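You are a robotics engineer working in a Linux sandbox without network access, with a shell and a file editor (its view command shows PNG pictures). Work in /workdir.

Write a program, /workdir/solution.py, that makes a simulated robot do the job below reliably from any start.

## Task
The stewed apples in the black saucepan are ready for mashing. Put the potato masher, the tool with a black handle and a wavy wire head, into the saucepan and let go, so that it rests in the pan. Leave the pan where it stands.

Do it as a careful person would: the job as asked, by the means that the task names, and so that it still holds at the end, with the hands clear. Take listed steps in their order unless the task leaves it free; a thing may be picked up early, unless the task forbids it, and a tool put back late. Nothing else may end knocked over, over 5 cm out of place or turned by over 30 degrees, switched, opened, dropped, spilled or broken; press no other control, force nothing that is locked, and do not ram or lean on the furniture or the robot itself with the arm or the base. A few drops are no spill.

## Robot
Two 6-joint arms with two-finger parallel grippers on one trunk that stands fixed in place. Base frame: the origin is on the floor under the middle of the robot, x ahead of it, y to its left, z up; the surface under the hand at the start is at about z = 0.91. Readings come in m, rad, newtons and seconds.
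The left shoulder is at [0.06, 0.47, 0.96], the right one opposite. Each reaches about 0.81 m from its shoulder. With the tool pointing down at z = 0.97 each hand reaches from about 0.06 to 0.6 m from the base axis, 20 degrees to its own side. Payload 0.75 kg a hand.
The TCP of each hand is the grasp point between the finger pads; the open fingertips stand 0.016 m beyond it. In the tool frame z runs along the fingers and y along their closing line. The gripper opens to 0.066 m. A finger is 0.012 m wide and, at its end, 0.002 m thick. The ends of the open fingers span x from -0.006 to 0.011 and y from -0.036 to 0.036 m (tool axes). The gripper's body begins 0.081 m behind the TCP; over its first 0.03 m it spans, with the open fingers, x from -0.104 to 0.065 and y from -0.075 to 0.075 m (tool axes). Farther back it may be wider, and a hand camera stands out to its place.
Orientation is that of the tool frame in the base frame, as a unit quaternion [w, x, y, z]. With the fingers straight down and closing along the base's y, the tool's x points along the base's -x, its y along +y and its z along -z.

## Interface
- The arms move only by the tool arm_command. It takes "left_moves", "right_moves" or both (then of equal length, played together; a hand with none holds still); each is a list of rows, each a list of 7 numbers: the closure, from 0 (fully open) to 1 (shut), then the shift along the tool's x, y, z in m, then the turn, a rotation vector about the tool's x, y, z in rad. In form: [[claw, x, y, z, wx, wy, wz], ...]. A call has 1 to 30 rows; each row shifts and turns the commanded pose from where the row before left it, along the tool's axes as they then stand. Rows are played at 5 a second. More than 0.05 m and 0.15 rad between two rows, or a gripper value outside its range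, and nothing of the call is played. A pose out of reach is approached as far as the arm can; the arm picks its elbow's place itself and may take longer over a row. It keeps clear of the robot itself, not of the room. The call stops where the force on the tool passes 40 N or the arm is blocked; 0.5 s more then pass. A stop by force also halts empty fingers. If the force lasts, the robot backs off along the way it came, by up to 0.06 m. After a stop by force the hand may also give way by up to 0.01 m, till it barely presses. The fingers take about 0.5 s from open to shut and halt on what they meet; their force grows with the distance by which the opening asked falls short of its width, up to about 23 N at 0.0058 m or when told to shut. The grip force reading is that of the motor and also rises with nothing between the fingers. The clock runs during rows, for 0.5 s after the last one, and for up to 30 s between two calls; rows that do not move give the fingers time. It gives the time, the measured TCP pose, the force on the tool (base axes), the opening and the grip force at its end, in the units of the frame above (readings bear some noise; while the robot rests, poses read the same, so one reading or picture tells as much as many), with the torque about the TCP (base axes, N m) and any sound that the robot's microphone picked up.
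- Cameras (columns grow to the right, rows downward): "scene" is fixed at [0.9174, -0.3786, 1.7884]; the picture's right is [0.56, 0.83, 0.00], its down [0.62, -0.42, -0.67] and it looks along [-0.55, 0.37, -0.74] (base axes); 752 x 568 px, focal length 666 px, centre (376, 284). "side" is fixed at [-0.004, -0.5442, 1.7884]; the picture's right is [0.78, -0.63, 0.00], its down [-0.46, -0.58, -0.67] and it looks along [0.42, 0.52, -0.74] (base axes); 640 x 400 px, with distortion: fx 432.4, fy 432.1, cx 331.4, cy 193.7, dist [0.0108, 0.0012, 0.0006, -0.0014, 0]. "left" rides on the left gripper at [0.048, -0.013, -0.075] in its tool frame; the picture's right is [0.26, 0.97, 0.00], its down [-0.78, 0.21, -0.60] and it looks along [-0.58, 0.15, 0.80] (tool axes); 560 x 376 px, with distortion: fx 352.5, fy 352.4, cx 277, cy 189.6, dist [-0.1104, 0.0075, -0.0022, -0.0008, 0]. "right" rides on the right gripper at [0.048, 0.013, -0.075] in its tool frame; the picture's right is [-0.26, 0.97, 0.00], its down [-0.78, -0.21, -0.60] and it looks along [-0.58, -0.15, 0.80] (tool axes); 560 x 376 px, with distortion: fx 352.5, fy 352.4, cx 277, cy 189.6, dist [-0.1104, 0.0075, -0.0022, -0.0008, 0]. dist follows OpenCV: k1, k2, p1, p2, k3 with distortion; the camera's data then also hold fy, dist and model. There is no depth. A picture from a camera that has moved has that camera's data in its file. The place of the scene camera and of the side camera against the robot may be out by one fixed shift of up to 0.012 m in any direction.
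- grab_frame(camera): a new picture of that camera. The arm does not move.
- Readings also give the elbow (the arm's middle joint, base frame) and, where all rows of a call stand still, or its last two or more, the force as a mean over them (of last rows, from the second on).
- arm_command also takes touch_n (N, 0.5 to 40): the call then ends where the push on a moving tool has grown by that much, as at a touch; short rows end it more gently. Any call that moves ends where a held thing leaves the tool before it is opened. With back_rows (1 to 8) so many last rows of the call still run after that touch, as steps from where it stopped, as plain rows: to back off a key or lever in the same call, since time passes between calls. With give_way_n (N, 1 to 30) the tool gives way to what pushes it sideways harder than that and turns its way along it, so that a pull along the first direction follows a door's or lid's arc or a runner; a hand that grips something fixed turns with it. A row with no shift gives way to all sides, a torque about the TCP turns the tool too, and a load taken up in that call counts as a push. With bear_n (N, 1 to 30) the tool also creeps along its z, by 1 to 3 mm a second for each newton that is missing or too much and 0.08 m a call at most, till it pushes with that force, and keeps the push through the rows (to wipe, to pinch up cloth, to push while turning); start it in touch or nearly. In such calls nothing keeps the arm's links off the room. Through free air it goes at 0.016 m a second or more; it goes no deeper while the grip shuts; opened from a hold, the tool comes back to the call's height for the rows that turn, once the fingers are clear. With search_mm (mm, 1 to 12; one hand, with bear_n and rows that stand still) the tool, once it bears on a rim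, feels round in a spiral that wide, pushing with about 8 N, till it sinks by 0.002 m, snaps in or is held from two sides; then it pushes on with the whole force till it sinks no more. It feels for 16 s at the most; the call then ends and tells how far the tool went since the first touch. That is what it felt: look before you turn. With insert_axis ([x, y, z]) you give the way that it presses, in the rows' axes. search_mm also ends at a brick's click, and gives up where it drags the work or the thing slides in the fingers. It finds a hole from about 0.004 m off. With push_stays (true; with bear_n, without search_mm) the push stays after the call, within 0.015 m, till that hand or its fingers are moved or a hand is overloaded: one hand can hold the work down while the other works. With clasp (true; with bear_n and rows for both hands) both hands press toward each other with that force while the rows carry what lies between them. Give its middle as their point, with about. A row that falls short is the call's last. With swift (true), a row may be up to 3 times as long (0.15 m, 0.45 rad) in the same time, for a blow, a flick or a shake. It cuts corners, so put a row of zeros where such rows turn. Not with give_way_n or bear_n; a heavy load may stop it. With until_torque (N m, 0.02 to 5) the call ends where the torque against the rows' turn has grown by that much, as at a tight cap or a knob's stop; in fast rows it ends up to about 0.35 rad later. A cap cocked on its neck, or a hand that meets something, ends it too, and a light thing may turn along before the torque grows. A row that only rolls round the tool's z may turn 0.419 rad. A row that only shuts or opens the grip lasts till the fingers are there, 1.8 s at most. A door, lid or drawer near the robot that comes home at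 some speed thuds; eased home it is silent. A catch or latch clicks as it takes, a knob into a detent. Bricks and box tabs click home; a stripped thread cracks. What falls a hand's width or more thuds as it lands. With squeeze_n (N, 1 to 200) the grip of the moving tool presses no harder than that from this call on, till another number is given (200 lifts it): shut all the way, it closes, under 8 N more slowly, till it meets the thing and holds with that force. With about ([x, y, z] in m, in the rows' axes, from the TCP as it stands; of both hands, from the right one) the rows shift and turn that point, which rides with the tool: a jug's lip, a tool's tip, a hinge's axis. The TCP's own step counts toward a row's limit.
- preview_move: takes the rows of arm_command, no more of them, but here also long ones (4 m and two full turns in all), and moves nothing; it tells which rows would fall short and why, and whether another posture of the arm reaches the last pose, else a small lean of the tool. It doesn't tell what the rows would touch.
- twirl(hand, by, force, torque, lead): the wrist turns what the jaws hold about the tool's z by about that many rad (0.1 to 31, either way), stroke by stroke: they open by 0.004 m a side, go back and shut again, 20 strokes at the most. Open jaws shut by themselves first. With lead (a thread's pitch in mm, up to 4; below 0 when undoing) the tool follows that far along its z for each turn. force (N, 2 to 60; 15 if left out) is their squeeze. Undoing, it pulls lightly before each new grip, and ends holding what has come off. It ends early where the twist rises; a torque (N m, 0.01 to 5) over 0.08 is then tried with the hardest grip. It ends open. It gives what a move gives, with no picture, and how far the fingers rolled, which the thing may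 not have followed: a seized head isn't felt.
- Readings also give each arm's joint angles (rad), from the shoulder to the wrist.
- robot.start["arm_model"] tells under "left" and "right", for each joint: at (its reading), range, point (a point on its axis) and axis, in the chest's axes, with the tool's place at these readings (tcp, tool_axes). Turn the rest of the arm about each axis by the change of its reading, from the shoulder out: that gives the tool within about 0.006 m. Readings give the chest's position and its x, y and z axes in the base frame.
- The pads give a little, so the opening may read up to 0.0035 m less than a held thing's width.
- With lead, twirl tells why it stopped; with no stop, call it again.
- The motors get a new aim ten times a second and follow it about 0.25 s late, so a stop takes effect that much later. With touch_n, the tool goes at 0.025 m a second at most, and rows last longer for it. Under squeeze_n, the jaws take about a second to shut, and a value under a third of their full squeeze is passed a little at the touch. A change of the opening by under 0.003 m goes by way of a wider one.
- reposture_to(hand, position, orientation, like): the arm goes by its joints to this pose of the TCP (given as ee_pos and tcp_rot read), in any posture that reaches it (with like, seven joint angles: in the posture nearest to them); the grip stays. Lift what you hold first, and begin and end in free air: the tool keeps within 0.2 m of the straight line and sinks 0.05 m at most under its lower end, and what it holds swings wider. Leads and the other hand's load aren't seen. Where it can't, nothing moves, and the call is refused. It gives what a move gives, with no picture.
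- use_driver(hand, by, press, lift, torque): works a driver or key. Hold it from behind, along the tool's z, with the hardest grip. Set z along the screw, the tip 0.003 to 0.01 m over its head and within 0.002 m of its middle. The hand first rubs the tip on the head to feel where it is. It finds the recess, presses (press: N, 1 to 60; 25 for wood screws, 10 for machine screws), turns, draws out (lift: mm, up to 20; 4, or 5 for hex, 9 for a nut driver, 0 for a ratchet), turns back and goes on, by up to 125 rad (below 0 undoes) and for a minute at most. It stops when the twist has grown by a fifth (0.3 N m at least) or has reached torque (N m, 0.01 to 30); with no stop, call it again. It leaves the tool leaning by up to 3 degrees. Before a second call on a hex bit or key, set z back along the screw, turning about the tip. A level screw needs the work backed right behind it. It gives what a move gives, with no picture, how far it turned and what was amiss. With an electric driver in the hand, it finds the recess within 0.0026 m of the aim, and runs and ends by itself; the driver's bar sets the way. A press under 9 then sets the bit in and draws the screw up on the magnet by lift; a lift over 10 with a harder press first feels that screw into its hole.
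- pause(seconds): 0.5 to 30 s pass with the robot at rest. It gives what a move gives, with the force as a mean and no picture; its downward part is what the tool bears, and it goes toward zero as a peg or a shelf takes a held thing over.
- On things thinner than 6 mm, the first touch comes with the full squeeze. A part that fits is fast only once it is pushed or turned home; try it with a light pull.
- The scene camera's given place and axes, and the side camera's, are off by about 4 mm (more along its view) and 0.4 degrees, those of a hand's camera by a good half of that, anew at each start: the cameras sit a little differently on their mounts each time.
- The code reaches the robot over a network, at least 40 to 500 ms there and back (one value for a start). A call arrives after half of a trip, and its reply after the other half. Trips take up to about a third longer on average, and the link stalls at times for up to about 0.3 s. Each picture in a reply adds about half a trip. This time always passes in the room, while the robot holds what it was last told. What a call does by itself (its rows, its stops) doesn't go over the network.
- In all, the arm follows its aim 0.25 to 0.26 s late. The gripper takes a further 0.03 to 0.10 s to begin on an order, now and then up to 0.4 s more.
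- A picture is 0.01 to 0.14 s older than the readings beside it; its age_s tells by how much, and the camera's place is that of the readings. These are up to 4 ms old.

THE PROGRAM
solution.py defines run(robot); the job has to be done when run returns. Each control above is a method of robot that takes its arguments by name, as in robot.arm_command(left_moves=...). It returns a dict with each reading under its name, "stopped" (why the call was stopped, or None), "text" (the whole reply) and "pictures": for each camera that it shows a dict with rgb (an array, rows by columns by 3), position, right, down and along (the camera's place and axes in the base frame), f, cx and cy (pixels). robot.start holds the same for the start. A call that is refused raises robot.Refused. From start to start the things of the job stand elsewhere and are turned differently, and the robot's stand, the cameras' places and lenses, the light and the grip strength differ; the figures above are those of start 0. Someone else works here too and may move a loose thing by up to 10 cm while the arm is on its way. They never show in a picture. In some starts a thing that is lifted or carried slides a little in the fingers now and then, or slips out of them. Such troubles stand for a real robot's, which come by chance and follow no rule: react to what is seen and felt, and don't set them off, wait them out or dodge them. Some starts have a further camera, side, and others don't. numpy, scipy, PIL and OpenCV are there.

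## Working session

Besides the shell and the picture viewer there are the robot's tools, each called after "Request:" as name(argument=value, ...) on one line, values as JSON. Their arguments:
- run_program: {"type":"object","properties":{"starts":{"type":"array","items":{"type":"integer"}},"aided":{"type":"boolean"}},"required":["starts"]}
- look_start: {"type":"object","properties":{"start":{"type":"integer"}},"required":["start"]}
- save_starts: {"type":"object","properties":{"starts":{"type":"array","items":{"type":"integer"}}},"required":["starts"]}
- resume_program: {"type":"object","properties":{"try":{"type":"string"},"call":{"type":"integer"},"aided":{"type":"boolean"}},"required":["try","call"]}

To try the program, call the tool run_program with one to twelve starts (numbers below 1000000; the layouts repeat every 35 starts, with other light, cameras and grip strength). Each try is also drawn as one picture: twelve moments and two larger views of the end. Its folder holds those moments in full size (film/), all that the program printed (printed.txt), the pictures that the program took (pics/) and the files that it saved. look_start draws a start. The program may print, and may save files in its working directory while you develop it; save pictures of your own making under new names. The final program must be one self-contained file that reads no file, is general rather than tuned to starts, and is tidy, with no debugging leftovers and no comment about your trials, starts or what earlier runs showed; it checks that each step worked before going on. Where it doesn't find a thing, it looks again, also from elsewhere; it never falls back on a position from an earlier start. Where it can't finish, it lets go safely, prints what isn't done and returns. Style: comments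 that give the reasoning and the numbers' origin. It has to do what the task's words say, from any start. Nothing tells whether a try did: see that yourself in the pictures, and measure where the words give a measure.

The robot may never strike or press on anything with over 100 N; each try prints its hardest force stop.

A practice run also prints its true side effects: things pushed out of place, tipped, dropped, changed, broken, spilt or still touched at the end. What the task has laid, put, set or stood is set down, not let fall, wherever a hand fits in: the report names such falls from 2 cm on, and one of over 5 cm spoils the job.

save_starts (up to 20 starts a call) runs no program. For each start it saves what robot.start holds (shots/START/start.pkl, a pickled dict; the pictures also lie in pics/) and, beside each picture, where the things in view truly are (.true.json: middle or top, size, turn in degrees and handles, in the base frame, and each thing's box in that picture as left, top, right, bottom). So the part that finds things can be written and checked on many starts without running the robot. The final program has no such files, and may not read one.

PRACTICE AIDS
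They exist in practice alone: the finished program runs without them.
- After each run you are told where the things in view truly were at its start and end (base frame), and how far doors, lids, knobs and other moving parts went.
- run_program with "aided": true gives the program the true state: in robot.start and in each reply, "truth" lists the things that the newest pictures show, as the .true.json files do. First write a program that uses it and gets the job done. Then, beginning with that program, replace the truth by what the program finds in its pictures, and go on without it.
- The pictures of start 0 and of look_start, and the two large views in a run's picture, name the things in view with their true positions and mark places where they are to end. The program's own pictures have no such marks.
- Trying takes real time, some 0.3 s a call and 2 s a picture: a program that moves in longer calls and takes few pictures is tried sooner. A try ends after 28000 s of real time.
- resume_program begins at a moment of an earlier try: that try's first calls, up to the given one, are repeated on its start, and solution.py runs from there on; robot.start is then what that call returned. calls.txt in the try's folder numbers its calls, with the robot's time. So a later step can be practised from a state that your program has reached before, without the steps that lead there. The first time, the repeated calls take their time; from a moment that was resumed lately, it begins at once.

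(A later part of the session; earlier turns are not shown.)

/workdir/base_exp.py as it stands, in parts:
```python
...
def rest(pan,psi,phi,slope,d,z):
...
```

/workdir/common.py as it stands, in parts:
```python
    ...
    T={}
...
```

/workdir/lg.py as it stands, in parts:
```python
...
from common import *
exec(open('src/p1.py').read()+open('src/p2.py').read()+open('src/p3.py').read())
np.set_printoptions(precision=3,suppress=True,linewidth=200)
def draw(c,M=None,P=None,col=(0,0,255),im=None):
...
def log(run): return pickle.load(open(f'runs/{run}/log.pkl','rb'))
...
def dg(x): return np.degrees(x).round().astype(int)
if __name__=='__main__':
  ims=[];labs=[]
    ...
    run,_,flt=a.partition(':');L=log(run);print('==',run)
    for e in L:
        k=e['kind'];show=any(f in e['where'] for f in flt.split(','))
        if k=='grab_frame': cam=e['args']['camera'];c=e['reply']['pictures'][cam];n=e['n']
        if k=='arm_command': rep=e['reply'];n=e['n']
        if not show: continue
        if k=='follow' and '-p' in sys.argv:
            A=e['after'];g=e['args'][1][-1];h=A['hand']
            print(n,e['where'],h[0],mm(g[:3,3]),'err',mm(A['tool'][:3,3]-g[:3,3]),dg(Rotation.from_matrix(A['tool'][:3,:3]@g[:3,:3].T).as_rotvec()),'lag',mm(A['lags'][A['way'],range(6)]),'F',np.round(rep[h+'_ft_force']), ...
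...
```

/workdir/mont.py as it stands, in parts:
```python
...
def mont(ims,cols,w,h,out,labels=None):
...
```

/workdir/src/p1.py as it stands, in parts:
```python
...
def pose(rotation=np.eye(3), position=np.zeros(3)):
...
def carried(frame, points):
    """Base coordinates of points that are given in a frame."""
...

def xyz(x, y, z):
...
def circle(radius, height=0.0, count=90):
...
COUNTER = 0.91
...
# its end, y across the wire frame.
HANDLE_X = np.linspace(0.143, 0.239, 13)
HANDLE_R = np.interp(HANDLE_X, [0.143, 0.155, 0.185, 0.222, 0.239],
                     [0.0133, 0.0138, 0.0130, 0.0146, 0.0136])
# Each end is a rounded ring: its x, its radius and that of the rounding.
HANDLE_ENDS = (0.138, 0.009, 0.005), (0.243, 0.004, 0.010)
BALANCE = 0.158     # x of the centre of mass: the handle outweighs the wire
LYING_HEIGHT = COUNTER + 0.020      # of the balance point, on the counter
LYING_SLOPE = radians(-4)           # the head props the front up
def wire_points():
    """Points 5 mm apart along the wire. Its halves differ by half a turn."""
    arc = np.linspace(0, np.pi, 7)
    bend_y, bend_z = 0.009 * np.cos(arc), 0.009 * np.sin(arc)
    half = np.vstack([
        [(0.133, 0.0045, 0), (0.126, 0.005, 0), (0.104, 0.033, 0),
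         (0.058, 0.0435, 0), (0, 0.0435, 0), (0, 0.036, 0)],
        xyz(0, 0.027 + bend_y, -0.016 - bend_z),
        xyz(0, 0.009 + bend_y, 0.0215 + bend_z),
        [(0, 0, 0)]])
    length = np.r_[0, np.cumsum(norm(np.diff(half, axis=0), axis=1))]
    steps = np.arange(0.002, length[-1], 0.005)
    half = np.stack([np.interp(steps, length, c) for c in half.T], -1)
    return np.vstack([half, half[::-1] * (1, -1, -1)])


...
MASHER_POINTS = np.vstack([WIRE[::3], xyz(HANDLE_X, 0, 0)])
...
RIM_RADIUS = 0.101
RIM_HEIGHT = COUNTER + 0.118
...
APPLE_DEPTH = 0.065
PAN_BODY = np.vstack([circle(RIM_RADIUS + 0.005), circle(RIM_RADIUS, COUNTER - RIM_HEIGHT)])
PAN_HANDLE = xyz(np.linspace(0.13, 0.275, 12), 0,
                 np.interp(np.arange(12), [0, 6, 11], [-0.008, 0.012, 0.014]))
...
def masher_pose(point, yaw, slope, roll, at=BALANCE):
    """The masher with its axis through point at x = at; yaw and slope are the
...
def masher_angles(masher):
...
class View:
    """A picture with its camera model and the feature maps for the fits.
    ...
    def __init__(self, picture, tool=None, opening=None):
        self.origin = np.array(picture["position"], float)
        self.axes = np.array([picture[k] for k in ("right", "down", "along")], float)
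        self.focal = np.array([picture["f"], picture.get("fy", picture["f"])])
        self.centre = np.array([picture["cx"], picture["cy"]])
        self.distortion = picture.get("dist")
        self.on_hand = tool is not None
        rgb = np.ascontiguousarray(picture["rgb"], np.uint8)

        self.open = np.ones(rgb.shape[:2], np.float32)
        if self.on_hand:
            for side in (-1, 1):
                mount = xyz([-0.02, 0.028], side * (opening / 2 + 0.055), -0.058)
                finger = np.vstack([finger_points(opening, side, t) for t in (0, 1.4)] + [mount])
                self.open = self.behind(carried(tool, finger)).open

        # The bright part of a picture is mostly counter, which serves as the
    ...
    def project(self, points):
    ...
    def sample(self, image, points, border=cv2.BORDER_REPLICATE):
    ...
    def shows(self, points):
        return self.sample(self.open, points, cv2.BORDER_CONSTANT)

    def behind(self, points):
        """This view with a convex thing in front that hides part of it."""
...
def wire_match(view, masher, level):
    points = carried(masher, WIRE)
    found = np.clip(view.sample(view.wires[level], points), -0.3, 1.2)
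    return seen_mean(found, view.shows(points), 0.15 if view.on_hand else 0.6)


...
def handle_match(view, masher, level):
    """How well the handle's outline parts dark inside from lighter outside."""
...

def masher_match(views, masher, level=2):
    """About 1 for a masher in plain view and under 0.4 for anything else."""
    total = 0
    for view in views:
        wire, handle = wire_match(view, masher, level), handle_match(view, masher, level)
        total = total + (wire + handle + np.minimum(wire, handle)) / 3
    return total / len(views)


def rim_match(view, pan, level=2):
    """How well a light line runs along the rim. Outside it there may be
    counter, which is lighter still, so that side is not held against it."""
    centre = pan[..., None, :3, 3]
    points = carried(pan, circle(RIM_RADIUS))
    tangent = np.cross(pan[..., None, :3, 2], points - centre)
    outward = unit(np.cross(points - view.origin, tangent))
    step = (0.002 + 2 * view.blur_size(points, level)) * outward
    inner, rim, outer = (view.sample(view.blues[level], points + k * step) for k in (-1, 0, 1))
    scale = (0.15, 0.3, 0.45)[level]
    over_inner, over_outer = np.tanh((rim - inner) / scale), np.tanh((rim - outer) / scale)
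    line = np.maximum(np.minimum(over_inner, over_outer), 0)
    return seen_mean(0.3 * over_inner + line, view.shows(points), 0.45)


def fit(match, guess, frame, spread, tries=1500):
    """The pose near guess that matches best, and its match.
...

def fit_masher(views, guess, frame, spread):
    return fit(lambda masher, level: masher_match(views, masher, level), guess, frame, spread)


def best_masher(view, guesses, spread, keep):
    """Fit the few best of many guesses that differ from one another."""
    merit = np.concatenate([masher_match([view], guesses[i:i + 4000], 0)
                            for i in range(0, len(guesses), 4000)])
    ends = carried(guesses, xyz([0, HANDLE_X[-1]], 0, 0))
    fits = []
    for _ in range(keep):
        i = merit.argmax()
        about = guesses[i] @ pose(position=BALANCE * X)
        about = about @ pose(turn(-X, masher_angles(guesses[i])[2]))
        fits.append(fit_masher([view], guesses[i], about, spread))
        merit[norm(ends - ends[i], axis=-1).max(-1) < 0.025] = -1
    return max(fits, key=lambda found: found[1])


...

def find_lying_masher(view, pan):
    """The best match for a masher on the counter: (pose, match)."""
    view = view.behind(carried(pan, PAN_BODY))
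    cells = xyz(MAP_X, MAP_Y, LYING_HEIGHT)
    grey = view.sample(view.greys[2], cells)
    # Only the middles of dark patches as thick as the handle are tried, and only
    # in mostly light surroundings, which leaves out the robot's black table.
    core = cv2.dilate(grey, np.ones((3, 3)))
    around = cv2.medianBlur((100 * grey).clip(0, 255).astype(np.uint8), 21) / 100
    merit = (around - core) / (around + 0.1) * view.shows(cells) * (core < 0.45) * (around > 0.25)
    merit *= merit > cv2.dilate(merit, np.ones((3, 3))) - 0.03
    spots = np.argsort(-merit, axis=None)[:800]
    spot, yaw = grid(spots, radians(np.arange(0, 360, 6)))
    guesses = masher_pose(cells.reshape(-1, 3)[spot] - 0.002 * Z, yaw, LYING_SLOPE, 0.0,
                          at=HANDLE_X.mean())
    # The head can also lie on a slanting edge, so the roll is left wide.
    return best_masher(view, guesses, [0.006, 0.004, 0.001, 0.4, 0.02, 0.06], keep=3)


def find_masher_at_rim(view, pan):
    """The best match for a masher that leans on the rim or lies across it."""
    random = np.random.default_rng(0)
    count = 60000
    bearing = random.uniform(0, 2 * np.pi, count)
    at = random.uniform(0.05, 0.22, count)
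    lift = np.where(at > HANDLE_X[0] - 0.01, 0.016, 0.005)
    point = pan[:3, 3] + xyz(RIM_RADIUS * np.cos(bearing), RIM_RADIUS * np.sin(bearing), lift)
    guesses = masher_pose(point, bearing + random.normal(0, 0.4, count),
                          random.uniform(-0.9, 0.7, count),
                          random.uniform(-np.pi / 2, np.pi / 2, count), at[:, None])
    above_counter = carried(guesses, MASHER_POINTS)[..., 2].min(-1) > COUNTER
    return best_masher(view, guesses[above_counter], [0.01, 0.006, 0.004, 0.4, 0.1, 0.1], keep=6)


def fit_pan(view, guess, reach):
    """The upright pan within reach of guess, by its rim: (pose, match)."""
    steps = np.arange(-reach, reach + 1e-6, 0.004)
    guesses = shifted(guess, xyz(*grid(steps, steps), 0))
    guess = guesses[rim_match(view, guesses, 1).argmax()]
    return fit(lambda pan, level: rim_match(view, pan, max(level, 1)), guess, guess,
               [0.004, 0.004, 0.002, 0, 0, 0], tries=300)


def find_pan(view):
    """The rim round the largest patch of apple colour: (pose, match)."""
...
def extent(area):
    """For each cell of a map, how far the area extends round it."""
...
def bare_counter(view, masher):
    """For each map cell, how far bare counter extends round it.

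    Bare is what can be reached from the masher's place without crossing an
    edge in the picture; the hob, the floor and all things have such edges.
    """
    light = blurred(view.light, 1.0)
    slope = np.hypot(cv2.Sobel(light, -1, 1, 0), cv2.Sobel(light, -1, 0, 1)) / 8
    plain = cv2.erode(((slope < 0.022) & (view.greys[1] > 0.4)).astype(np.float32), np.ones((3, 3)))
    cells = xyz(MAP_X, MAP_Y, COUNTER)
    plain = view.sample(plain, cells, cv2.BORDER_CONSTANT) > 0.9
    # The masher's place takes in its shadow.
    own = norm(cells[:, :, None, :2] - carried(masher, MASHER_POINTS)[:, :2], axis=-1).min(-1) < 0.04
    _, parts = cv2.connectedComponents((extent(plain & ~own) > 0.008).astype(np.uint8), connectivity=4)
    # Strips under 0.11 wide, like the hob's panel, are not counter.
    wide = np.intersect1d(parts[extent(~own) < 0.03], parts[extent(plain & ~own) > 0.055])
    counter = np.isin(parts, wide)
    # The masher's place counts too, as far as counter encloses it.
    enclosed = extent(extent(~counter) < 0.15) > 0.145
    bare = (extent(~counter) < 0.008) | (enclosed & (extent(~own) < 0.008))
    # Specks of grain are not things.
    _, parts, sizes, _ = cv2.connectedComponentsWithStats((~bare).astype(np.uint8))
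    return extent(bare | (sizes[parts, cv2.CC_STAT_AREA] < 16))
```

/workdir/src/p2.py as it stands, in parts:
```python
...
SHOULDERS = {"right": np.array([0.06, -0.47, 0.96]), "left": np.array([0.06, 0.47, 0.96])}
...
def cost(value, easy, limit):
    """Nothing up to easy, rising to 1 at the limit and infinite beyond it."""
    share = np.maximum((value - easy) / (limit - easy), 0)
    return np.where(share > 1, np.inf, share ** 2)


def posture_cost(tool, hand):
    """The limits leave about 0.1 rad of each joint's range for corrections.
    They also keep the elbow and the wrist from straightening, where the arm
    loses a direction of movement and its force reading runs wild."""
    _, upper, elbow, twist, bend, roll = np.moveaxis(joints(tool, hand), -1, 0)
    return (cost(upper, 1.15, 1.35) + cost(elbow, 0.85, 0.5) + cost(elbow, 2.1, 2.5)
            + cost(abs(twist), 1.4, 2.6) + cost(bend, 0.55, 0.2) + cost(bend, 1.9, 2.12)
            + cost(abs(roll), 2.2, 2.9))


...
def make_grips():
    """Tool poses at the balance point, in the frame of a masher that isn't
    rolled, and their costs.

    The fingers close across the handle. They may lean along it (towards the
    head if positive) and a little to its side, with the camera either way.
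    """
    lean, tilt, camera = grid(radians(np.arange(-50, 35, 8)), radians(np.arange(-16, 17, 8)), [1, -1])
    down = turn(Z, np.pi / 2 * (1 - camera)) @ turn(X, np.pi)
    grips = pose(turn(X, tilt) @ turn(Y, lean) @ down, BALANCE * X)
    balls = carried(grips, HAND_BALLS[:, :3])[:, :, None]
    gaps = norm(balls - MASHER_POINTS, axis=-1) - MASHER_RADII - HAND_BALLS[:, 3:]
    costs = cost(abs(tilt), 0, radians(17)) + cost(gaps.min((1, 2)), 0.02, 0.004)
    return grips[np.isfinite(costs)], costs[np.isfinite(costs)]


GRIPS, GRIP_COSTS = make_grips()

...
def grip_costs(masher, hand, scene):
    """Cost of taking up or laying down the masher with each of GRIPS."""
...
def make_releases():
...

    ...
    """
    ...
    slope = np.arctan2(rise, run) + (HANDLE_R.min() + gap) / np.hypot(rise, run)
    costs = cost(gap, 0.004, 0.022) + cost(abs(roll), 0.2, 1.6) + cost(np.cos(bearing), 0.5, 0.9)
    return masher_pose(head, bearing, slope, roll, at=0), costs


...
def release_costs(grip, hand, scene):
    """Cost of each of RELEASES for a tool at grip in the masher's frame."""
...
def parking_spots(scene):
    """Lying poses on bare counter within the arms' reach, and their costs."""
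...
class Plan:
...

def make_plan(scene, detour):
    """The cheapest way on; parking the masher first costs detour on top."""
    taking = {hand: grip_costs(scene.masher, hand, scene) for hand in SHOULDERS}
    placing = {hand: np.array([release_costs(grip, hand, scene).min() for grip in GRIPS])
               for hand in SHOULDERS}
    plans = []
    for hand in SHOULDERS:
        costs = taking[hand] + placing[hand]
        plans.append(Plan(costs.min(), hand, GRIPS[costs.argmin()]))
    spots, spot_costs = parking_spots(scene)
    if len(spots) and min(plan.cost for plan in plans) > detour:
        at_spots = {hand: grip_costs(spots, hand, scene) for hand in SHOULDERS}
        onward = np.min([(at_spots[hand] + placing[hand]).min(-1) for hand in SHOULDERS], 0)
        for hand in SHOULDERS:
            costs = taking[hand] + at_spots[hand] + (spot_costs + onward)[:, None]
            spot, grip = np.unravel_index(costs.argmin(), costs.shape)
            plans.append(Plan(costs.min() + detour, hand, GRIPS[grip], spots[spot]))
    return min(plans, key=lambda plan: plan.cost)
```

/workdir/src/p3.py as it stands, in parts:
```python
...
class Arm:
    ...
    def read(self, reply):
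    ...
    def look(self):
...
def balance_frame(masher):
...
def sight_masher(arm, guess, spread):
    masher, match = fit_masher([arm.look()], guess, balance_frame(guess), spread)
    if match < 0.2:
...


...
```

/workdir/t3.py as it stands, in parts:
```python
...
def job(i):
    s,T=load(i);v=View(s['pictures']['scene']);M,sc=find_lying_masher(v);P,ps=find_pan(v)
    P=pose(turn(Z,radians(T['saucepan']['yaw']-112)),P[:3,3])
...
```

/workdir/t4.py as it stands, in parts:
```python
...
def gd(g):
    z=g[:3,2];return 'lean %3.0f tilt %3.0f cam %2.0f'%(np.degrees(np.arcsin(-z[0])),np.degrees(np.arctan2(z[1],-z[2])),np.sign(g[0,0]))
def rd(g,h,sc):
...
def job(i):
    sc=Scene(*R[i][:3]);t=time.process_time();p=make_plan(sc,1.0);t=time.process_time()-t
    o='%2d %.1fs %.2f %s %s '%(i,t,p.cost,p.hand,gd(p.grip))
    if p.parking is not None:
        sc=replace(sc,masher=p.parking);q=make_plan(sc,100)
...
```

View /workdir/v/z.png

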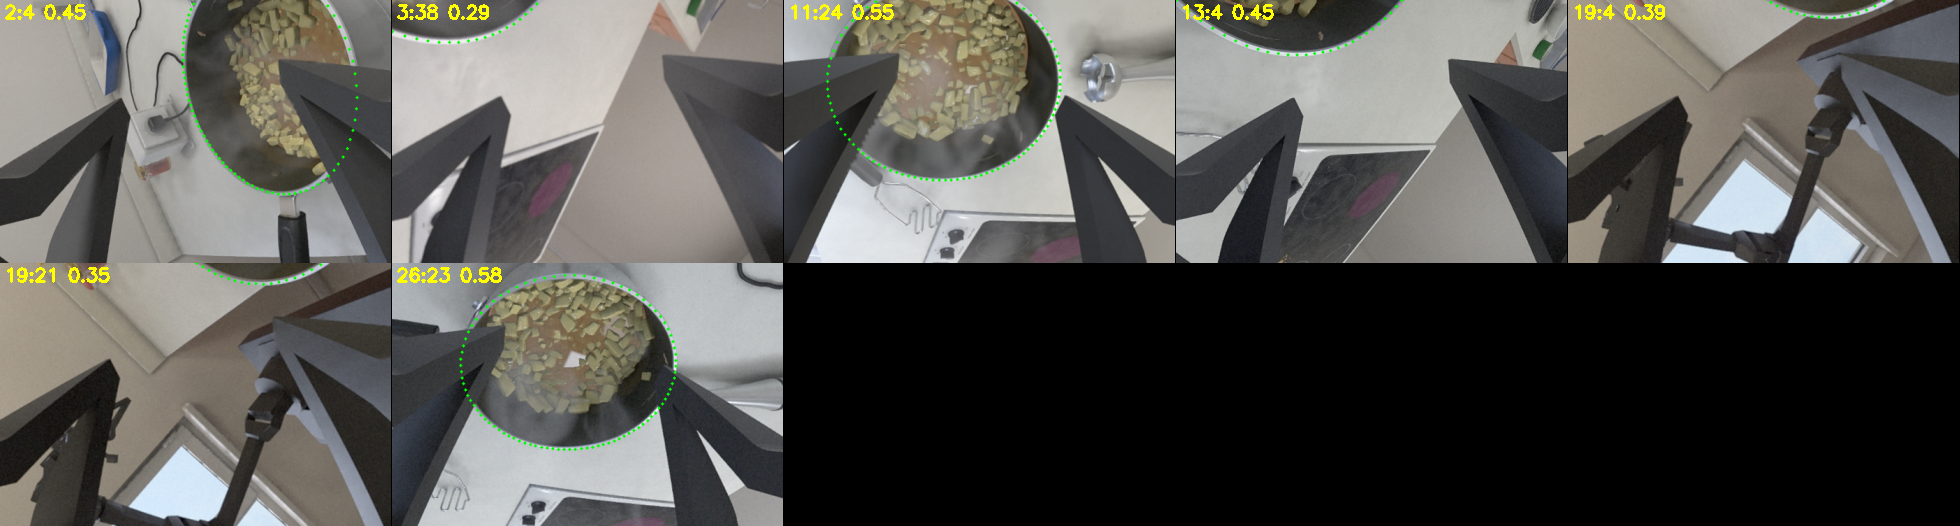

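```bash
cd /workdir; python - <<'EOF'
s=open('src/p1.py').read()
s=s.replace('''HANDLE_X = np.linspace(0.143, 0.239, 13)
HANDLE_R = np.interp(HANDLE_X, [0.143, 0.155, 0.185, 0.222, 0.239],
                     [0.0133, 0.0138, 0.0130, 0.0146, 0.0136])''','''HANDLE_X = np.linspace(0.143, 0.239, 13)
HANDLE_R = np.interp(HANDLE_X, [0.143, 0.16, 0.19, 0.226, 0.239],
                     [0.0137, 0.0145, 0.0136, 0.0158, 0.0151])''')
s=s.replace("(0.138, 0.009, 0.005), (0.243, 0.004, 0.010)","(0.140, 0.0085, 0.005), (0.241, 0.003, 0.012)")
s=s.replace('''    bend_y, bend_z = 0.009 * np.cos(arc), 0.009 * np.sin(arc)
    half = np.vstack([
        [(0.133, 0.0045, 0), (0.126, 0.005, 0), (0.104, 0.033, 0),
         (0.058, 0.0435, 0), (0, 0.0435, 0), (0, 0.036, 0)],
        xyz(0, 0.027 + bend_y, -0.016 - bend_z),
        xyz(0, 0.009 + bend_y, 0.0215 + bend_z),''','''    bend_y, bend_z = BEND * np.cos(arc), BEND * np.sin(arc)
    half = np.vstack([
        [(0.135, 0.004, 0), (0.127, 0.0056, 0), (0.1046, 0.0334, 0),
         (0.058, 0.0435, 0), (0, 0.0435, 0), (0, 4 * BEND, 0)],
        xyz(0, 3 * BEND + bend_y, -0.018 - bend_z),
        xyz(0, BEND + bend_y, 0.021 + bend_z),''')
s=s.replace("LYING_HEIGHT =","BEND = 0.0086       # radius of the head's four arches\nLYING_HEIGHT =",1)
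i=s.index('def find_masher_at_rim');j=s.index('def fit_pan')
s=s[:i]+'''def find_masher_at_rim(view, pan):
    """The best match for a masher that touches the rim: (pose, match).

    With its head or its handle's end down, in the pan or outside, the place
    where it touches fixes its slope. Else it lies level across the pan.
    """
    random = np.random.default_rng(0)
    head_down = random.uniform(0.155, 0.205, 20000)
    end_down = random.uniform(0.0, 0.12, 20000)
    level = random.uniform(0.16, 0.24, 10000)
    at = np.r_[head_down, end_down, level]
    slope = np.r_[np.arcsin(0.085 / head_down), -np.arcsin(0.105 / (0.24 - end_down)),
                  0.012 / level]
    bearing = random.uniform(0, 2 * np.pi, len(at))
    yaw = bearing + random.normal(0, 0.3, len(at)) + np.pi * (random.random(len(at)) < 0.25)
    point = pan[:3, 3] + xyz(RIM_RADIUS * np.cos(bearing), RIM_RADIUS * np.sin(bearing),
                             np.where(at > HANDLE_X[0], 0.016, 0.004))
    guesses = masher_pose(point, yaw, slope, random.normal(0, 0.4, len(at)), at[:, None])
    return best_masher(view, guesses, [0.008, 0.005, 0.002, 0.4, 0.03, 0.08], keep=4)


'''+s[j:]
s=s.replace('''    counter = np.isin(parts, wide)
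''','''    counter = np.isin(parts, [*wide, parts.flat[extent(plain & ~own).argmax()]]) & plain
''')
open('src/p1.py','w').write(s)

s=open('src/p2.py').read()
s=s.replace('''    """Nothing up to easy, rising to 1 at the limit and infinite beyond it."""
    share = np.maximum((value - easy) / (limit - easy), 0)
    return np.where(share > 1, np.inf, share ** 2)''','''    """Nothing up to easy and 1 at the limit. It rises steeply for a quarter of
    that span more, which leaves room for corrections, and is then infinite."""
    share = np.maximum((value - easy) / (limit - easy), 0)
    return np.where(share > 1.25, np.inf, share ** 2 + 10 * np.maximum(share - 1, 0))''')
s=s.replace('''    """The limits leave about 0.1 rad of each joint's range for corrections.
    They also keep''','''    """The limits lie about 0.1 rad inside the joints' ranges. They also
    keep''').replace("cost(abs(roll), 2.2, 2.9)","cost(abs(roll), 2.2, 2.85)")
s=s.replace('''    return grips[np.isfinite(costs)], costs[np.isfinite(costs)]


GRIPS, GRIP_COSTS = make_grips()''','''    # For putting it into the pan, the camera has to see the head.
    blindness = np.where(camera > 0, cost(lean, radians(22), radians(8)), np.inf)
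    return grips[costs < 2], costs[costs < 2], blindness[costs < 2]


GRIPS, GRIP_COSTS, GRIP_BLINDNESS = make_grips()''')
s=s.replace("cost(np.cos(bearing), 0.5, 0.9)","cost(np.cos(bearing), 0.5, 0.92)")
i=s.index('def make_plan')
s=s[:i]+'''def make_plan(scene, detour):
    """The first step of the cheapest way into the pan. It may lead over one
    or two parking spots, each of which costs detour on top."""
    taking, placing, plans = {}, {}, []
    for hand in SHOULDERS:
        taking[hand] = grip_costs(scene.masher, hand, scene)
        placing[hand] = GRIP_BLINDNESS.copy()
        for grip in np.flatnonzero(np.isfinite(GRIP_BLINDNESS)):
            placing[hand][grip] += release_costs(GRIPS[grip], hand, scene).min()
        costs = taking[hand] + placing[hand]
        plans.append(Plan(costs.min(), hand, GRIPS[costs.argmin()]))

    spots, spot_costs = parking_spots(scene)
    if len(spots) and min(plan.cost for plan in plans) > detour:
        at_spots = {hand: grip_costs(spots, hand, scene) for hand in SHOULDERS}

        def by_way_of_spots(rest):
            """For each hand, spot and grip: the cost from holding it so, if
            the rest after taking it up again costs rest[hand][grip]."""
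            onward = np.min([(at_spots[hand] + rest[hand]).min(1) for hand in SHOULDERS], 0)
            return {hand: at_spots[hand] + (detour + spot_costs + onward)[:, None]
                    for hand in SHOULDERS}

        once = by_way_of_spots(placing)
        parking = by_way_of_spots({hand: np.minimum(placing[hand], once[hand].min(0))
                                   for hand in SHOULDERS})
        for hand in SHOULDERS:
            costs = taking[hand] + parking[hand]
            spot, grip = np.unravel_index(costs.argmin(), costs.shape)
            plans.append(Plan(costs.min(), hand, GRIPS[grip], spots[spot]))
    return min(plans, key=lambda plan: plan.cost)
'''
open('src/p2.py','w').write(s)
s=open('t4.py').read()
i=s.index("    if p.parking is not None");j=s.index("if __name__")
s=s[:i]+'''    q=p;d=1.
    while q.parking is not None:
        o+='park %s %4.0f'%(carried(q.parking,BALANCE*X)[:2],np.degrees(masher_angles(q.parking)[0]))
        sc=replace(sc,masher=q.parking);d+=.3;q=make_plan(sc,d);o+=' -> %.2f %s %s '%(q.cost,q.hand[0],gd(q.grip))
    return o+rd(q.grip,q.hand,sc),p.parking
'''+s[j:]
s=s.replace("'lean %3.0f tilt %3.0f cam %2.0f'","'(%3.0f %2.0f %2.0f)'").replace("p.cost,p.hand,","p.cost,p.hand[0],")
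open('t4.py','w').write(s)
s=open('t3.py').read().replace("M,sc=find_lying_masher(v);P,ps=find_pan(v)","P,ps=find_pan(v);M,sc=find_lying_masher(v,P)");open('t3.py','w').write(s)
s=open('t1.py').read().replace("M,sc=find_lying_masher(v);P,ps=find_pan(v)","P,ps=find_pan(v);M,sc=find_lying_masher(v,P)");open('t1.py','w').write(s)
EOF
cat > t5.py <<'EOF'
# fixed-camera searches on pictures of runs (with truth)
from lg import *
import glob,time
def job(a):
    run,which=a;L=log(run);out=[]
    E=[e['reply'] if 'kind' in e else e for e in L if ('kind' not in e or e['kind']=='grab_frame')]
    for cam in('scene','side'):
        R=[r for r in E if cam in r['pictures']]
        if not R: continue
        r=R[which];v=View(r['pictures'][cam]);t=[t for t in r['truth'] if t['name']=='potato masher'][0]
        P,ps=find_pan(v);o='%s z%d pan %.2f'%(cam,t['centre'][2]*1e3,ps)
        for f in(find_lying_masher,find_masher_at_rim):
            M,m=f(v,P);o+=' | %.2f e%3d'%(m,norm(carried(M,[.125,0,.005])-t['centre'])*1e3)
        out.append(o)
    return '%-14s'%run+'    '.join(out)
if __name__=='__main__':
    from multiprocessing import Pool
    for o in Pool(2).map(job,[(d.split('/')[1],int(sys.argv[1])) for a in sys.argv[2:] for d in sorted(glob.glob(f'runs/{a}*/log.pkl'))]):print(o)
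EOF
export OMP_NUM_THREADS=1 OPENBLAS_NUM_THREADS=1; python t4.py; time python t5.py -1 006 007 008
```

```text
100 1860
 0 1.5s 1.43 r ( 22 -0  1) rel 1.43 ang [-70.  31.  50.] gap 2
 1 1.0s 1.72 r (-18 -0  1) park [ 0.43 -0.07]  105 -> 0.67 l ( 30 -0  1) rel 0.50 ang [ 96.  29. -20.] gap 1
 2 1.6s 2.39 r ( 30 -0  1) rel 2.38 ang [-76.  31.  60.] gap 3
 3 1.2s 3.00 r (-42  0 -1) park [ 0.48 -0.22]   90 -> 1.50 r ( 22 -0  1) rel 1.49 ang [-67.  31.  50.] gap 2
 4 1.1s 2.55 r (-42  8 -1) park [ 0.35 -0.1 ]  105 -> 0.30 l ( 30 -0  1) rel 0.29 ang [138.  28.   0.] gap 0
 5 1.7s inf r (-50 -16 -1) rel inf ang [-174.   26.  -70.] gap 0
 6 1.1s 1.98 l ( 30 16  1) rel 0.36 ang [101.  28. -30.] gap 1
 7 1.2s 1.83 r (  6 -0  1) park [ 0.4  -0.07]  105 -> 0.66 l ( 30 -0  1) rel 0.64 ang [ 97.  30. -30.] gap 2
 8 1.2s 1.30 r ( 22 -0  1) rel 1.30 ang [-67.  31.  50.] gap 2
 9 0.9s 3.25 r ( -2 -8  1) park [ 0.45 -0.07]  105 -> 1.48 l ( 30 -8  1) rel 0.89 ang [104.  30. -30.] gap 2
10 1.2s 2.26 r (-42  0 -1) park [ 0.48 -0.22]  -75 -> 1.20 r ( 22 -0  1) rel 1.20 ang [-65.  33.  50.] gap 3
11 1.2s 1.11 r (-42  0 -1) park [ 0.4  -0.05]  135 -> 0.02 l ( 30 -0  1) rel 0.01 ang [-172.   28.    0.] gap 0
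12 0.9s 1.81 r (-34  0 -1) park [ 0.45 -0.42]   90 -> 0.68 r ( 30 -0  1) rel 0.67 ang [-171.   30.  -30.] gap 2
13 0.3s 0.93 r ( 22 -0  1) rel 0.79 ang [-68.  32.  40.] gap 2
14 1.2s 1.48 r ( 22 -0  1) rel 1.31 ang [-69.  31.  50.] gap 2
15 0.3s 0.91 r ( 22 -0  1) rel 0.78 ang [-70.  32.  40.] gap 2
16 1.4s 2.74 r (-42  0 -1) park [ 0.5  -0.22]  -60 -> 1.66 r ( 30 -0  1) rel 1.66 ang [-70.  31.  60.] gap 3
17 0.6s 1.34 r ( 22 -0  1) rel 1.20 ang [-76.  33.  50.] gap 3
18 1.7s 1.50 r (-42  0 -1) park [ 0.4 -0.1]  120 -> 0.19 l ( 30 -0  1) rel 0.01 ang [66. 28. -0.] gap 0
19 1.5s 1.39 r ( 22 -0  1) rel 1.39 ang [178.  31. -50.] gap 3
20 1.1s 2.54 r (-42  0 -1) park [ 0.35 -0.12]  105 -> 0.64 l ( 30 -0  1) rel 0.40 ang [ 96.  29. -20.] gap 1
21 0.7s 1.55 r ( 22 -0  1) rel 1.40 ang [-60.  31.  50.] gap 2
22 2.0s 1.16 r ( 30 -0  1) park [ 0.38 -0.1 ]  120 -> 0.07 l ( 30 -0  1) rel 0.05 ang [105.  28.   0.] gap 0
23 1.0s 1.95 r (-42  0 -1) park [ 0.4 -0.1]  105 -> 0.37 l ( 30 -0  1) rel 0.04 ang [148.  28.   0.] gap 0
24 1.3s 3.65 r (-50  0 -1) park [ 0.48 -0.27]  -75 -> 0.92 r ( 22 -0  1) rel 0.92 ang [-180.   29.  -40.] gap 2
25 1.7s 1.55 r (-34  0 -1) park [ 0.38 -0.1 ]  120 -> 0.41 l ( 30 -0  1) rel 0.32 ang [-171.   30.   20.] gap 1
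26 1.4s 1.05 r (-26 -0  1) park [ 0.35 -0.07]  105 -> 0.02 l ( 22 -0  1) rel 0.02 ang [120.  28.   0.] gap 0
27 1.3s 1.16 r ( 22 -0  1) rel 1.02 ang [-55.  32.  40.] gap 2
28 1.6s 1.07 r ( -2 -0  1) park [ 0.4  -0.07]  120 -> 0.02 l ( 30 -0  1) rel 0.02 ang [-163.   28.    0.] gap 0
29 1.3s 1.05 r ( 30 -0  1) rel 1.04 ang [-75.  32.  40.] gap 2
30 1.3s 1.67 r ( 22 -0  1) rel 1.67 ang [-73.  31.  50.] gap 2
31 1.0s 1.10 r (-26 -0  1) park [ 0.4  -0.07]  135 -> 0.02 l ( 30 -0  1) rel 0.01 ang [117.  28.   0.] gap 0
32 0.6s inf r (-50 -16 -1) rel 2.58 ang [12. 28. 20.] gap 0
33 1.2s 1.53 r ( 22 -0  1) rel 1.53 ang [-66.  31.  50.] gap 2
34 1.3s 1.32 r ( 22 -0  1) rel 1.32 ang [-73.  31.  50.] gap 2
006_start105  scene z931 pan 0.58 | 0.53 e 17 | 0.21 e320    side z931 pan 0.43 | 0.68 e 13 | 0.24 e210
006_start140  scene z1018 pan 0.67 | 0.29 e150 | 0.45 e 42    side z1018 pan 0.34 | 0.21 e896 | 0.48 e  3
006_start175  scene z932 pan 0.56 | 0.63 e 17 | 0.40 e319    side z932 pan 0.49 | 0.36 e317 | 0.38 e328
006_start210  scene z1012 pan 0.79 | 0.30 e457 | 0.39 e  9    side z1012 pan 0.48 | 0.30 e116 | 0.57 e  8
006_start35   scene z930 pan 0.49 | 0.55 e 15 | 0.32 e297    side z930 pan 0.49 | 0.37 e 14 | 0.25 e284
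006_start70   scene z930 pan 0.57 | 0.29 e 17 | 0.26 e294    side z930 pan 0.56 | 0.42 e 10 | 0.41 e346
007_start0    scene z1012 pan 0.53 | 0.27 e298 | 0.33 e 13    side z1012 pan 0.48 | 0.25 e883 | 0.46 e227
007_start11   scene z939 pan 0.75 | 0.88 e  8 | 0.30 e232    side z939 pan 0.71 | 0.49 e  8 | 0.34 e263
007_start13   scene z939 pan 0.71 | 0.54 e  8 | 0.39 e420    side z939 pan 0.53 | 0.64 e  9 | 0.46 e443
007_start22   scene z1016 pan 0.62 | 0.33 e349 | 0.36 e 10    side z1016 pan 0.66 | 0.24 e640 | 0.35 e 10
008_start10   scene z1014 pan 0.72 | 0.40 e340 | 0.53 e 12    side z1014 pan 0.49 | 0.29 e441 | 0.33 e281
008_start11   scene z1016 pan 0.74 | 0.21 e341 | 0.36 e  7    side z1016 pan 0.73 | 0.43 e264 | 0.36 e205
008_start12   scene z1010 pan 0.69 | 0.48 e191 | 0.39 e139    side z1010 pan 0.75 | 0.35 e271 | 0.39 e207
008_start13   scene z1018 pan 0.61 | 0.41 e269 | 0.38 e166    side z1018 pan 0.50 | 0.27 e863 | 0.46 e 11
008_start19   scene z1014 pan 0.87 | 0.22 e613 | 0.32 e217    side z1014 pan 0.81 | 0.35 e220 | 0.44 e154
008_start2    scene z1018 pan 0.48 | 0.21 e633 | 0.50 e 27    side z1018 pan 0.48 | 0.40 e351 | 0.45 e247
008_start26   scene z1018 pan 0.61 | 0.31 e352 | 0.37 e 39    side z1018 pan 0.58 | 0.27 e1145 | 0.34 e120
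008_start3    scene z1016 pan 0.49 | 0.28 e862 | 0.53 e 10    side z1016 pan 0.39 | 0.32 e529 | 0.47 e 99
real	1m4.962s
user	1m51.102s
sys	0m12.257s
```

```bash
cd /workdir; python - <<'EOF'
s=open('src/p1.py').read()
i=s.index('def masher_match');j=s.index('def rim_match')
s=s[:i]+'''def masher_match(view, masher, level=2):
    """From 0.5 to 0.9 for a masher in plain view, and less for anything else.
    What matched in a view without the masher too is something else."""
    wire, handle = wire_match(view, masher, level), handle_match(view, masher, level)
    match = (wire + handle + np.minimum(wire, handle)) / 3
    if view.without_masher is None:
        return match
    return match - 0.7 * np.maximum(masher_match(view.without_masher, masher, level), 0)


'''+s[j:]
s=s.replace("def fit_masher(views,","def fit_masher(view,").replace("masher_match(views, masher, level)","masher_match(view, masher, level)").replace("masher_match([view],","masher_match(view,").replace("fit_masher([view],","fit_masher(view,")
s=s.replace("        self.on_hand = tool is not None\n","        self.on_hand = tool is not None\n        self.without_masher = None      # an earlier view from the same place\n")
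open('src/p1.py','w').write(s)
s=open('src/p3.py').read().replace("fit_masher([arm.look()],","fit_masher(arm.look(),").replace("fit_masher([view],","fit_masher(view,");open('src/p3.py','w').write(s)
s=open('t5.py').read()
s=s.replace("        P,ps=find_pan(v);","""        if 'kind' in L[0]:
            v0=View(L[0]['reply']['pictures'][cam]);M0=[e for e in L if e['kind']=='survey'][0]['out']['masher']
            v.without_masher=v0.behind((carried(M0,MASHER_POINTS)[:,None]+circle(.03,count=8)).reshape(-1,3))
        P,ps=find_pan(v);""")
s=s.replace("    return '%-14s'","""    for e in L:
        if e.get('kind')=='follow':A=e['after']
        if e.get('kind')=='survey':P=e['out']['pan']
        if e.get('kind')=='grab_frame' and e['where']=='put_in':
            v=View(e['reply']['pictures'][A['hand']],A['tool'],A['opening']);P,ps=fit(lambda p,l:rim_match(v,p,l),P,pose(position=A['tool'][:3,3]),[.012,.012,.005,.05,.05,0])
            M,m=find_masher_at_rim(v,P);out.append('hand %.2f %.2f e%d'%(ps,m,norm(carried(M,[.125,0,.005])-t['centre'])*1e3))
    return '%-14s'""")
open('t5.py','w').write(s)
EOF
export OMP_NUM_THREADS=1 OPENBLAS_NUM_THREADS=1; time python t5.py -1 007 008; python - <<'EOF'
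from lg import *
ims=[];labs=[]
for cam in('scene','side'):
  for run in['007_start0','007_start22']+['008_start%d'%i for i in(2,10,11,12,13,19,26)]:
    L=log(run);c=[e['reply']['pictures'][cam] for e in L if e['kind']=='grab_frame' and cam in e['reply']['pictures']][-1]
    P=[e for e in L if e['kind']=='survey'][0]['out']['pan'];u=View(c).project(P[:3,3]);w=260 if cam=='scene' else 160
    ims.append((255*(cv2.getRectSubPix(c['rgb'][...,::-1].copy(),(w,w),tuple(map(float,u)))/255.)**.7).astype(np.uint8));labs.append(run[9:])
mont(ims,9,220,220,'v/z.png',labs)
EOF
```

```text
007_start0    scene z1012 pan 0.53 | 0.09 e281 | 0.52 e  9    side z1012 pan 0.48 | 0.15 e150 | 0.42 e 12
007_start11   scene z939 pan 0.75 | 0.88 e  8 | 0.19 e165    side z939 pan 0.71 | 0.49 e  8 | 0.13 e171
007_start13   scene z939 pan 0.71 | 0.54 e  8 | 0.15 e363    side z939 pan 0.53 | 0.65 e  9 | 0.27 e381
007_start22   scene z1016 pan 0.62 | 0.33 e349 | 0.44 e179    side z1016 pan 0.66 | 0.11 e244 | 0.43 e105
008_start10   scene z1014 pan 0.72 | 0.27 e100 | 0.53 e 11    side z1014 pan 0.49 | 0.34 e834 | 0.28 e 15
008_start11   scene z1016 pan 0.74 | 0.15 e287 | 0.40 e147    side z1016 pan 0.73 | 0.43 e264 | 0.40 e111
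008_start12   scene z1010 pan 0.69 | 0.51 e178 | 0.39 e139    side z1010 pan 0.75 | 0.40 e269 | 0.35 e118
008_start13   scene z1018 pan 0.61 | 0.13 e204 | 0.20 e105    side z1018 pan 0.50 | 0.22 e407 | 0.44 e 11
008_start19   scene z1014 pan 0.87 | 0.19 e351 | 0.27 e117    side z1014 pan 0.81 | 0.13 e329 | 0.33 e124
008_start2    scene z1018 pan 0.48 | 0.15 e452 | 0.49 e 27    side z1018 pan 0.48 | 0.16 e355 | 0.28 e 51
008_start26   scene z1018 pan 0.61 | 0.31 e352 | 0.37 e 14    side z1018 pan 0.58 | 0.34 e1234 | 0.19 e 16
008_start3    scene z1016 pan 0.49 | 0.12 e784 | 0.52 e 10    side z1016 pan 0.39 | 0.19 e208 | 0.46 e100
real	1m12.714s
user	2m8.042s
sys	0m13.741s
```

View /workdir/v/z.png

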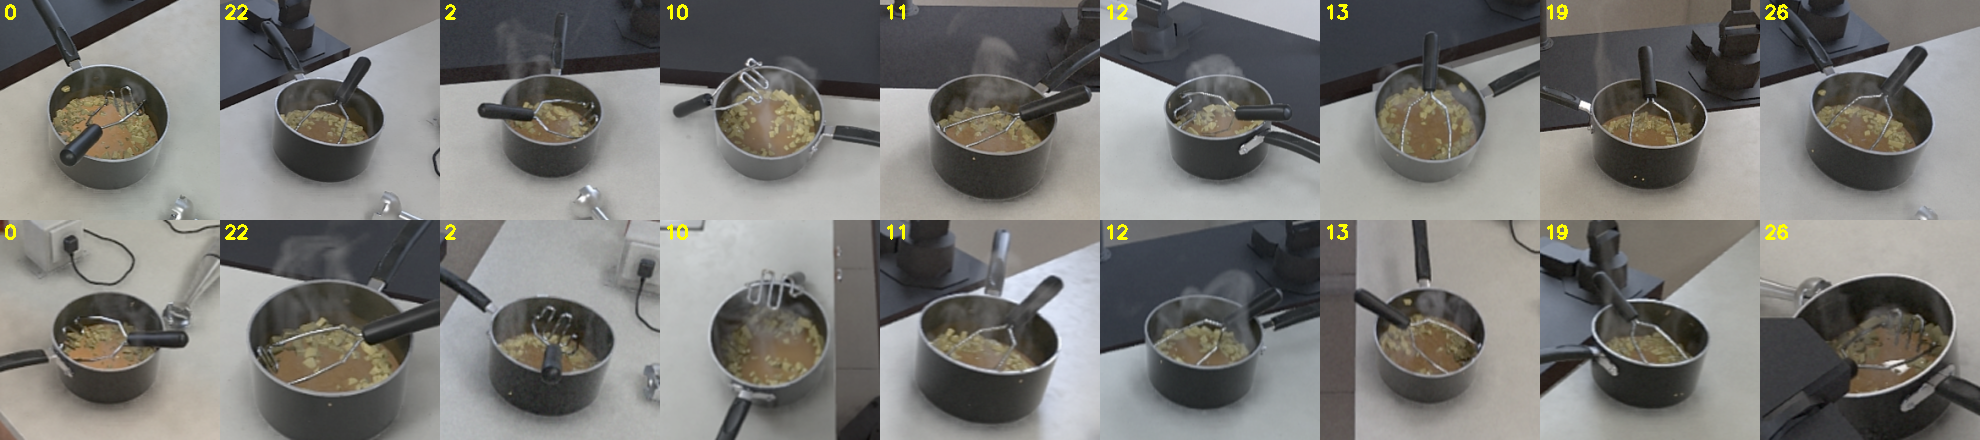

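```bash
cd /workdir; python - <<'EOF'
s=open('src/p1.py').read()
s=s.replace('''        return self.sample(self.open, points, cv2.BORDER_CONSTANT)
''','''        """1 for points in view and 0 for those that are hidden."""
        shown = self.sample(self.open, points, cv2.BORDER_CONSTANT)
        if self.pan is None:
            return shown
        # The part of the line of sight under the rim, seen from above, must
        # not cross the pan's wall.
        start, sight = points - self.pan[:3, 3], self.origin - points
        start, run = start[..., :2], sight[..., :2] * np.maximum(-start[..., 2:] / sight[..., 2:], 0)
        share = np.clip(-(start * run).sum(-1) / ((run * run).sum(-1) + 1e-9), 0, 1)
        nearest = norm(start + share[..., None] * run, axis=-1)
        farthest = np.maximum(norm(start, axis=-1), norm(start + run, axis=-1))
        return shown * ((nearest > RIM_RADIUS) | (farthest < RIM_RADIUS))

    def align(self, seen, pan):
        """Correct the camera's pose so that the pan it has seen is at pan."""
        correction = pan @ inv(seen)
        self.origin, self.axes = carried(correction, self.origin), self.axes @ correction[:3, :3].T
        self.pan = pan
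        # The rim would pass for wire.
        rim = self.project(carried(pan, circle(RIM_RADIUS))).round().astype(np.int32)
        for wires, blur in zip(self.wires, self.blur):
            cv2.polylines(wires, [rim], True, 0, round(2 * blur) + (8 if self.on_hand else 2))
''')
s=s.replace("        self.without_masher = None ","        self.pan = None\n        self.without_masher = None ")
i=s.index('def masher_match');j=s.index('def rim_match')
s=s[:i]+'''def view_match(view, masher, level):
    """What also matched in a view without the masher is something else."""
    wire, handle = wire_match(view, masher, level), handle_match(view, masher, level)
    match = (wire + handle + np.minimum(wire, handle)) / 3
    if view.without_masher is None:
        return match
    return match - 0.7 * np.maximum(view_match(view.without_masher, masher, level), 0)


def masher_match(views, masher, level=2):
    """From 0.5 to 0.9 for a masher in plain view, and less for anything else.
    The best view counts most, as an arm may hide the masher in the others."""
    matches = [view_match(view, masher, level) for view in views]
    return 0.6 * np.mean(matches, 0) + 0.4 * np.max(matches, 0)


'''+s[j:]
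s=s.replace("def fit_masher(view,","def fit_masher(views,").replace("masher_match(view, masher, level), guess","masher_match(views, masher, level), guess").replace("masher_match(view, guesses","masher_match(views, guesses").replace("fit_masher(view, guesses","fit_masher(views, guesses").replace("def best_masher(view,","def best_masher(views,")
s=s.replace("def find_lying_masher(view, pan)","def find_lying_masher(view)").replace("    view = view.behind(carried(pan, PAN_BODY))\n","").replace("best_masher(view, guesses, [0.006","best_masher([view], guesses, [0.006")
s=s.replace("def find_masher_at_rim(view,","def find_masher_at_rim(views,").replace("best_masher(view, guesses, [0.008","best_masher(views, guesses, [0.008")
s=s.replace("PAN_BODY = np.vstack([circle(RIM_RADIUS + 0.005), circle(RIM_RADIUS, COUNTER - RIM_HEIGHT)])\n","")
s=s.replace("0.205, 20000","0.205, 10000").replace("0.12, 20000","0.12, 10000").replace("0.24, 10000","0.24, 4000").replace("0.15 if view.on_hand else 0.6)","0.15 if view.on_hand else 0.5)")
open('src/p1.py','w').write(s)
s=open('src/p3.py').read().replace("fit_masher(arm.look(),","fit_masher([arm.look()],").replace("fit_masher(view,","fit_masher([view],");open('src/p3.py','w').write(s)
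for f in('t1.py','t3.py'):
    s=open(f).read().replace("M,sc=find_lying_masher(v,P)","v.align(P,P);M,sc=find_lying_masher(v)");open(f,'w').write(s)
EOF
cat > t5.py <<'EOF'
# fixed-camera searches on pictures of runs (with truth)
from lg import *
import glob,time
def job(a):
    run,which=a;L=log(run);out=[];V=[];Ps=[]
    E=[e['reply'] if 'kind' in e else e for e in L if ('kind' not in e or e['kind']=='grab_frame')]
    for cam in('scene','side'):
        R=[r for r in E if cam in r['pictures']]
        if not R: continue
        r=R[which];v=View(r['pictures'][cam]);t=[t for t in r['truth'] if t['name']=='potato masher'][0];V.append(v);Ps.append(find_pan(v)[0])
    P=np.mean(Ps,0);f=lambda x:'%.2f e%3d'%(x[1],norm(carried(x[0],[.125,0,.005])-t['centre'])*1e3)
    for v,p,cam in zip(V,Ps,('scene','side')):
        v.align(p,P)
        if 'kind' in L[0] and '-b' in sys.argv:
            v0=View(L[0]['reply']['pictures'][cam]);M0=[e for e in L if e['kind']=='survey'][0]['out']['masher'];v0.align(p,P)
            v.without_masher=v0.behind((carried(M0,MASHER_POINTS)[:,None]+circle(.03,count=8)).reshape(-1,3))
    for v in V:
        M,m=find_lying_masher(v);out.append('%.2f>'%m+f(fit_masher(V,M,balance_frame(M),[.004,.004,.004,.2,.02,.02])))
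    out.append('rim '+f(find_masher_at_rim(V,P)))
    for e in L:
        if e.get('kind')=='follow':A=e['after']
        if e.get('kind')=='grab_frame' and e['where']=='put_in/look':
            v=View(e['reply']['pictures'][A['hand']],A['tool'],A['opening']);p,ps=fit(lambda p,l:rim_match(v,p,l),P,pose(position=A['tool'][:3,3]),[.012,.012,.005,.05,.05,0]);v.align(p,P)
            out.append('hand %.2f '%ps+f(find_masher_at_rim([v],P)))
    return '%-14s'%run+'z%4d '%(t['centre'][2]*1e3)+' | '.join(out)
if __name__=='__main__':
    from multiprocessing import Pool
    for o in Pool(2).map(job,[(d.split('/')[1],int(sys.argv[1])) for a in sys.argv[2:] for d in sorted(glob.glob(f'runs/{a}*/log.pkl'))]):print(o)
EOF
export OMP_NUM_THREADS=1 OPENBLAS_NUM_THREADS=1; time python t5.py -1 006 007 008;  python t5.py -1 007 008 -b
```

```text
006_start105  z 931 0.58>0.60 e 14 | 0.70>0.60 e 14 | rim 0.18 e312
006_start140  z1018 0.33>0.23 e152 | 0.22>0.15 e900 | rim 0.45 e  8
006_start175  z 932 0.63>0.43 e 17 | 0.19>0.13 e576 | rim 0.26 e338
006_start210  z1012 0.28>0.20 e633 | 0.39>0.28 e 93 | rim 0.48 e  9
006_start35   z 930 0.55>0.45 e 13 | 0.40>0.46 e 16 | rim 0.17 e284
006_start70   z 930 0.31>0.30 e 15 | 0.43>0.35 e483 | rim 0.19 e363
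007_start0    z1012 0.27>0.20 e300 | 0.28>0.19 e157 | rim 0.47 e  9 | hand 0.52 0.26 e124
007_start11   z 939 0.88>0.72 e  6 | 0.50>0.72 e  5 | rim 0.26 e221
007_start13   z 939 0.53>0.58 e  7 | 0.65>0.59 e  7 | rim 0.31 e437
007_start22   z1016 0.38>0.26 e197 | 0.25>0.24 e638 | rim 0.44 e  9 | hand 0.33 0.44 e235
008_start10   z1014 0.33>0.24 e 98 | 0.34>0.25 e695 | rim 0.43 e 11 | hand 0.00 0.00 e 67
008_start11   z1016 0.21>0.21 e685 | 0.39>0.28 e381 | rim 0.41 e  7 | hand 0.54 0.42 e  3
008_start12   z1010 0.52>0.44 e183 | 0.35>0.27 e284 | rim 0.35 e128 | hand 0.00 0.19 e106
008_start13   z1018 0.37>0.26 e259 | 0.42>0.29 e222 | rim 0.39 e  9 | hand 0.16 0.35 e202
008_start19   z1014 0.22>0.22 e608 | 0.36>0.31 e222 | rim 0.33 e  7 | hand 0.09 0.33 e121
008_start2    z1018 0.22>0.16 e644 | 0.40>0.28 e357 | rim 0.42 e 18 | hand 0.30 0.33 e 13
008_start26   z1018 0.30>0.21 e351 | 0.23>0.17 e1137 | rim 0.47 e 15 | hand 0.55 0.35 e109
008_start3    z1016 0.31>0.23 e 80 | 0.32>0.22 e530 | rim 0.49 e 10 | hand 0.25 0.33 e143
007_start0    z1012 0.32>0.22 e105 | 0.20>0.14 e155 | rim 0.47 e  9 | hand 0.52 0.26 e124
007_start11   z 939 0.89>0.71 e  6 | 0.49>0.72 e  5 | rim 0.13 e160
007_start13   z 939 0.53>0.58 e  7 | 0.65>0.59 e  8 | rim 0.10 e126
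007_start22   z1016 0.38>0.26 e199 | 0.13>0.09 e209 | rim 0.43 e  9 | hand 0.33 0.44 e235
008_start10   z1014 0.33>0.24 e 98 | 0.34>0.25 e836 | rim 0.43 e 11 | hand 0.00 0.00 e 67
008_start11   z1016 0.16>0.11 e296 | 0.44>0.31 e267 | rim 0.42 e  7 | hand 0.54 0.42 e  3
008_start12   z1010 0.52>0.44 e183 | 0.40>0.31 e273 | rim 0.36 e133 | hand 0.00 0.19 e106
008_start13   z1018 0.14>0.10 e195 | 0.32>0.22 e112 | rim 0.39 e  9 | hand 0.16 0.35 e202
008_start19   z1014 0.22>0.14 e348 | 0.13>0.09 e333 | rim 0.33 e  7 | hand 0.09 0.33 e121
008_start2    z1018 0.48>0.35 e134 | 0.17>0.12 e229 | rim 0.42 e 18 | hand 0.30 0.33 e 13
008_start26   z1018 0.30>0.21 e352 | 0.35>0.27 e1236 | rim 0.46 e 15 | hand 0.55 0.35 e109
008_start3    z1016 0.30>0.22 e 80 | 0.45>0.32 e 92 | rim 0.48 e 10 | hand 0.25 0.33 e143
real	2m0.757s
user	3m30.436s
sys	0m23.113s
```

```bash
cd /workdir; python - <<'EOF'
from lg import *
ims=[];m=[]
for run in['007_start0','007_start22']+['008_start%d'%i for i in(2,26)]:
    for e in log(run):
        if e.get('kind')=='follow':A=e['after']
        if e.get('kind')=='grab_frame' and e['where']=='put_in/look':
            c=e['reply']['pictures'][A['hand']];v=View(c,A['tool'],A['opening']);ims.append(draw(c,P=pose(position=(9,0,0))));m.append((v.wires[2]*200+40).clip(0,255).astype(np.uint8))
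mont(ims+m,4,480,322,'v/z.png')
EOF
```

```text
(no output)
```

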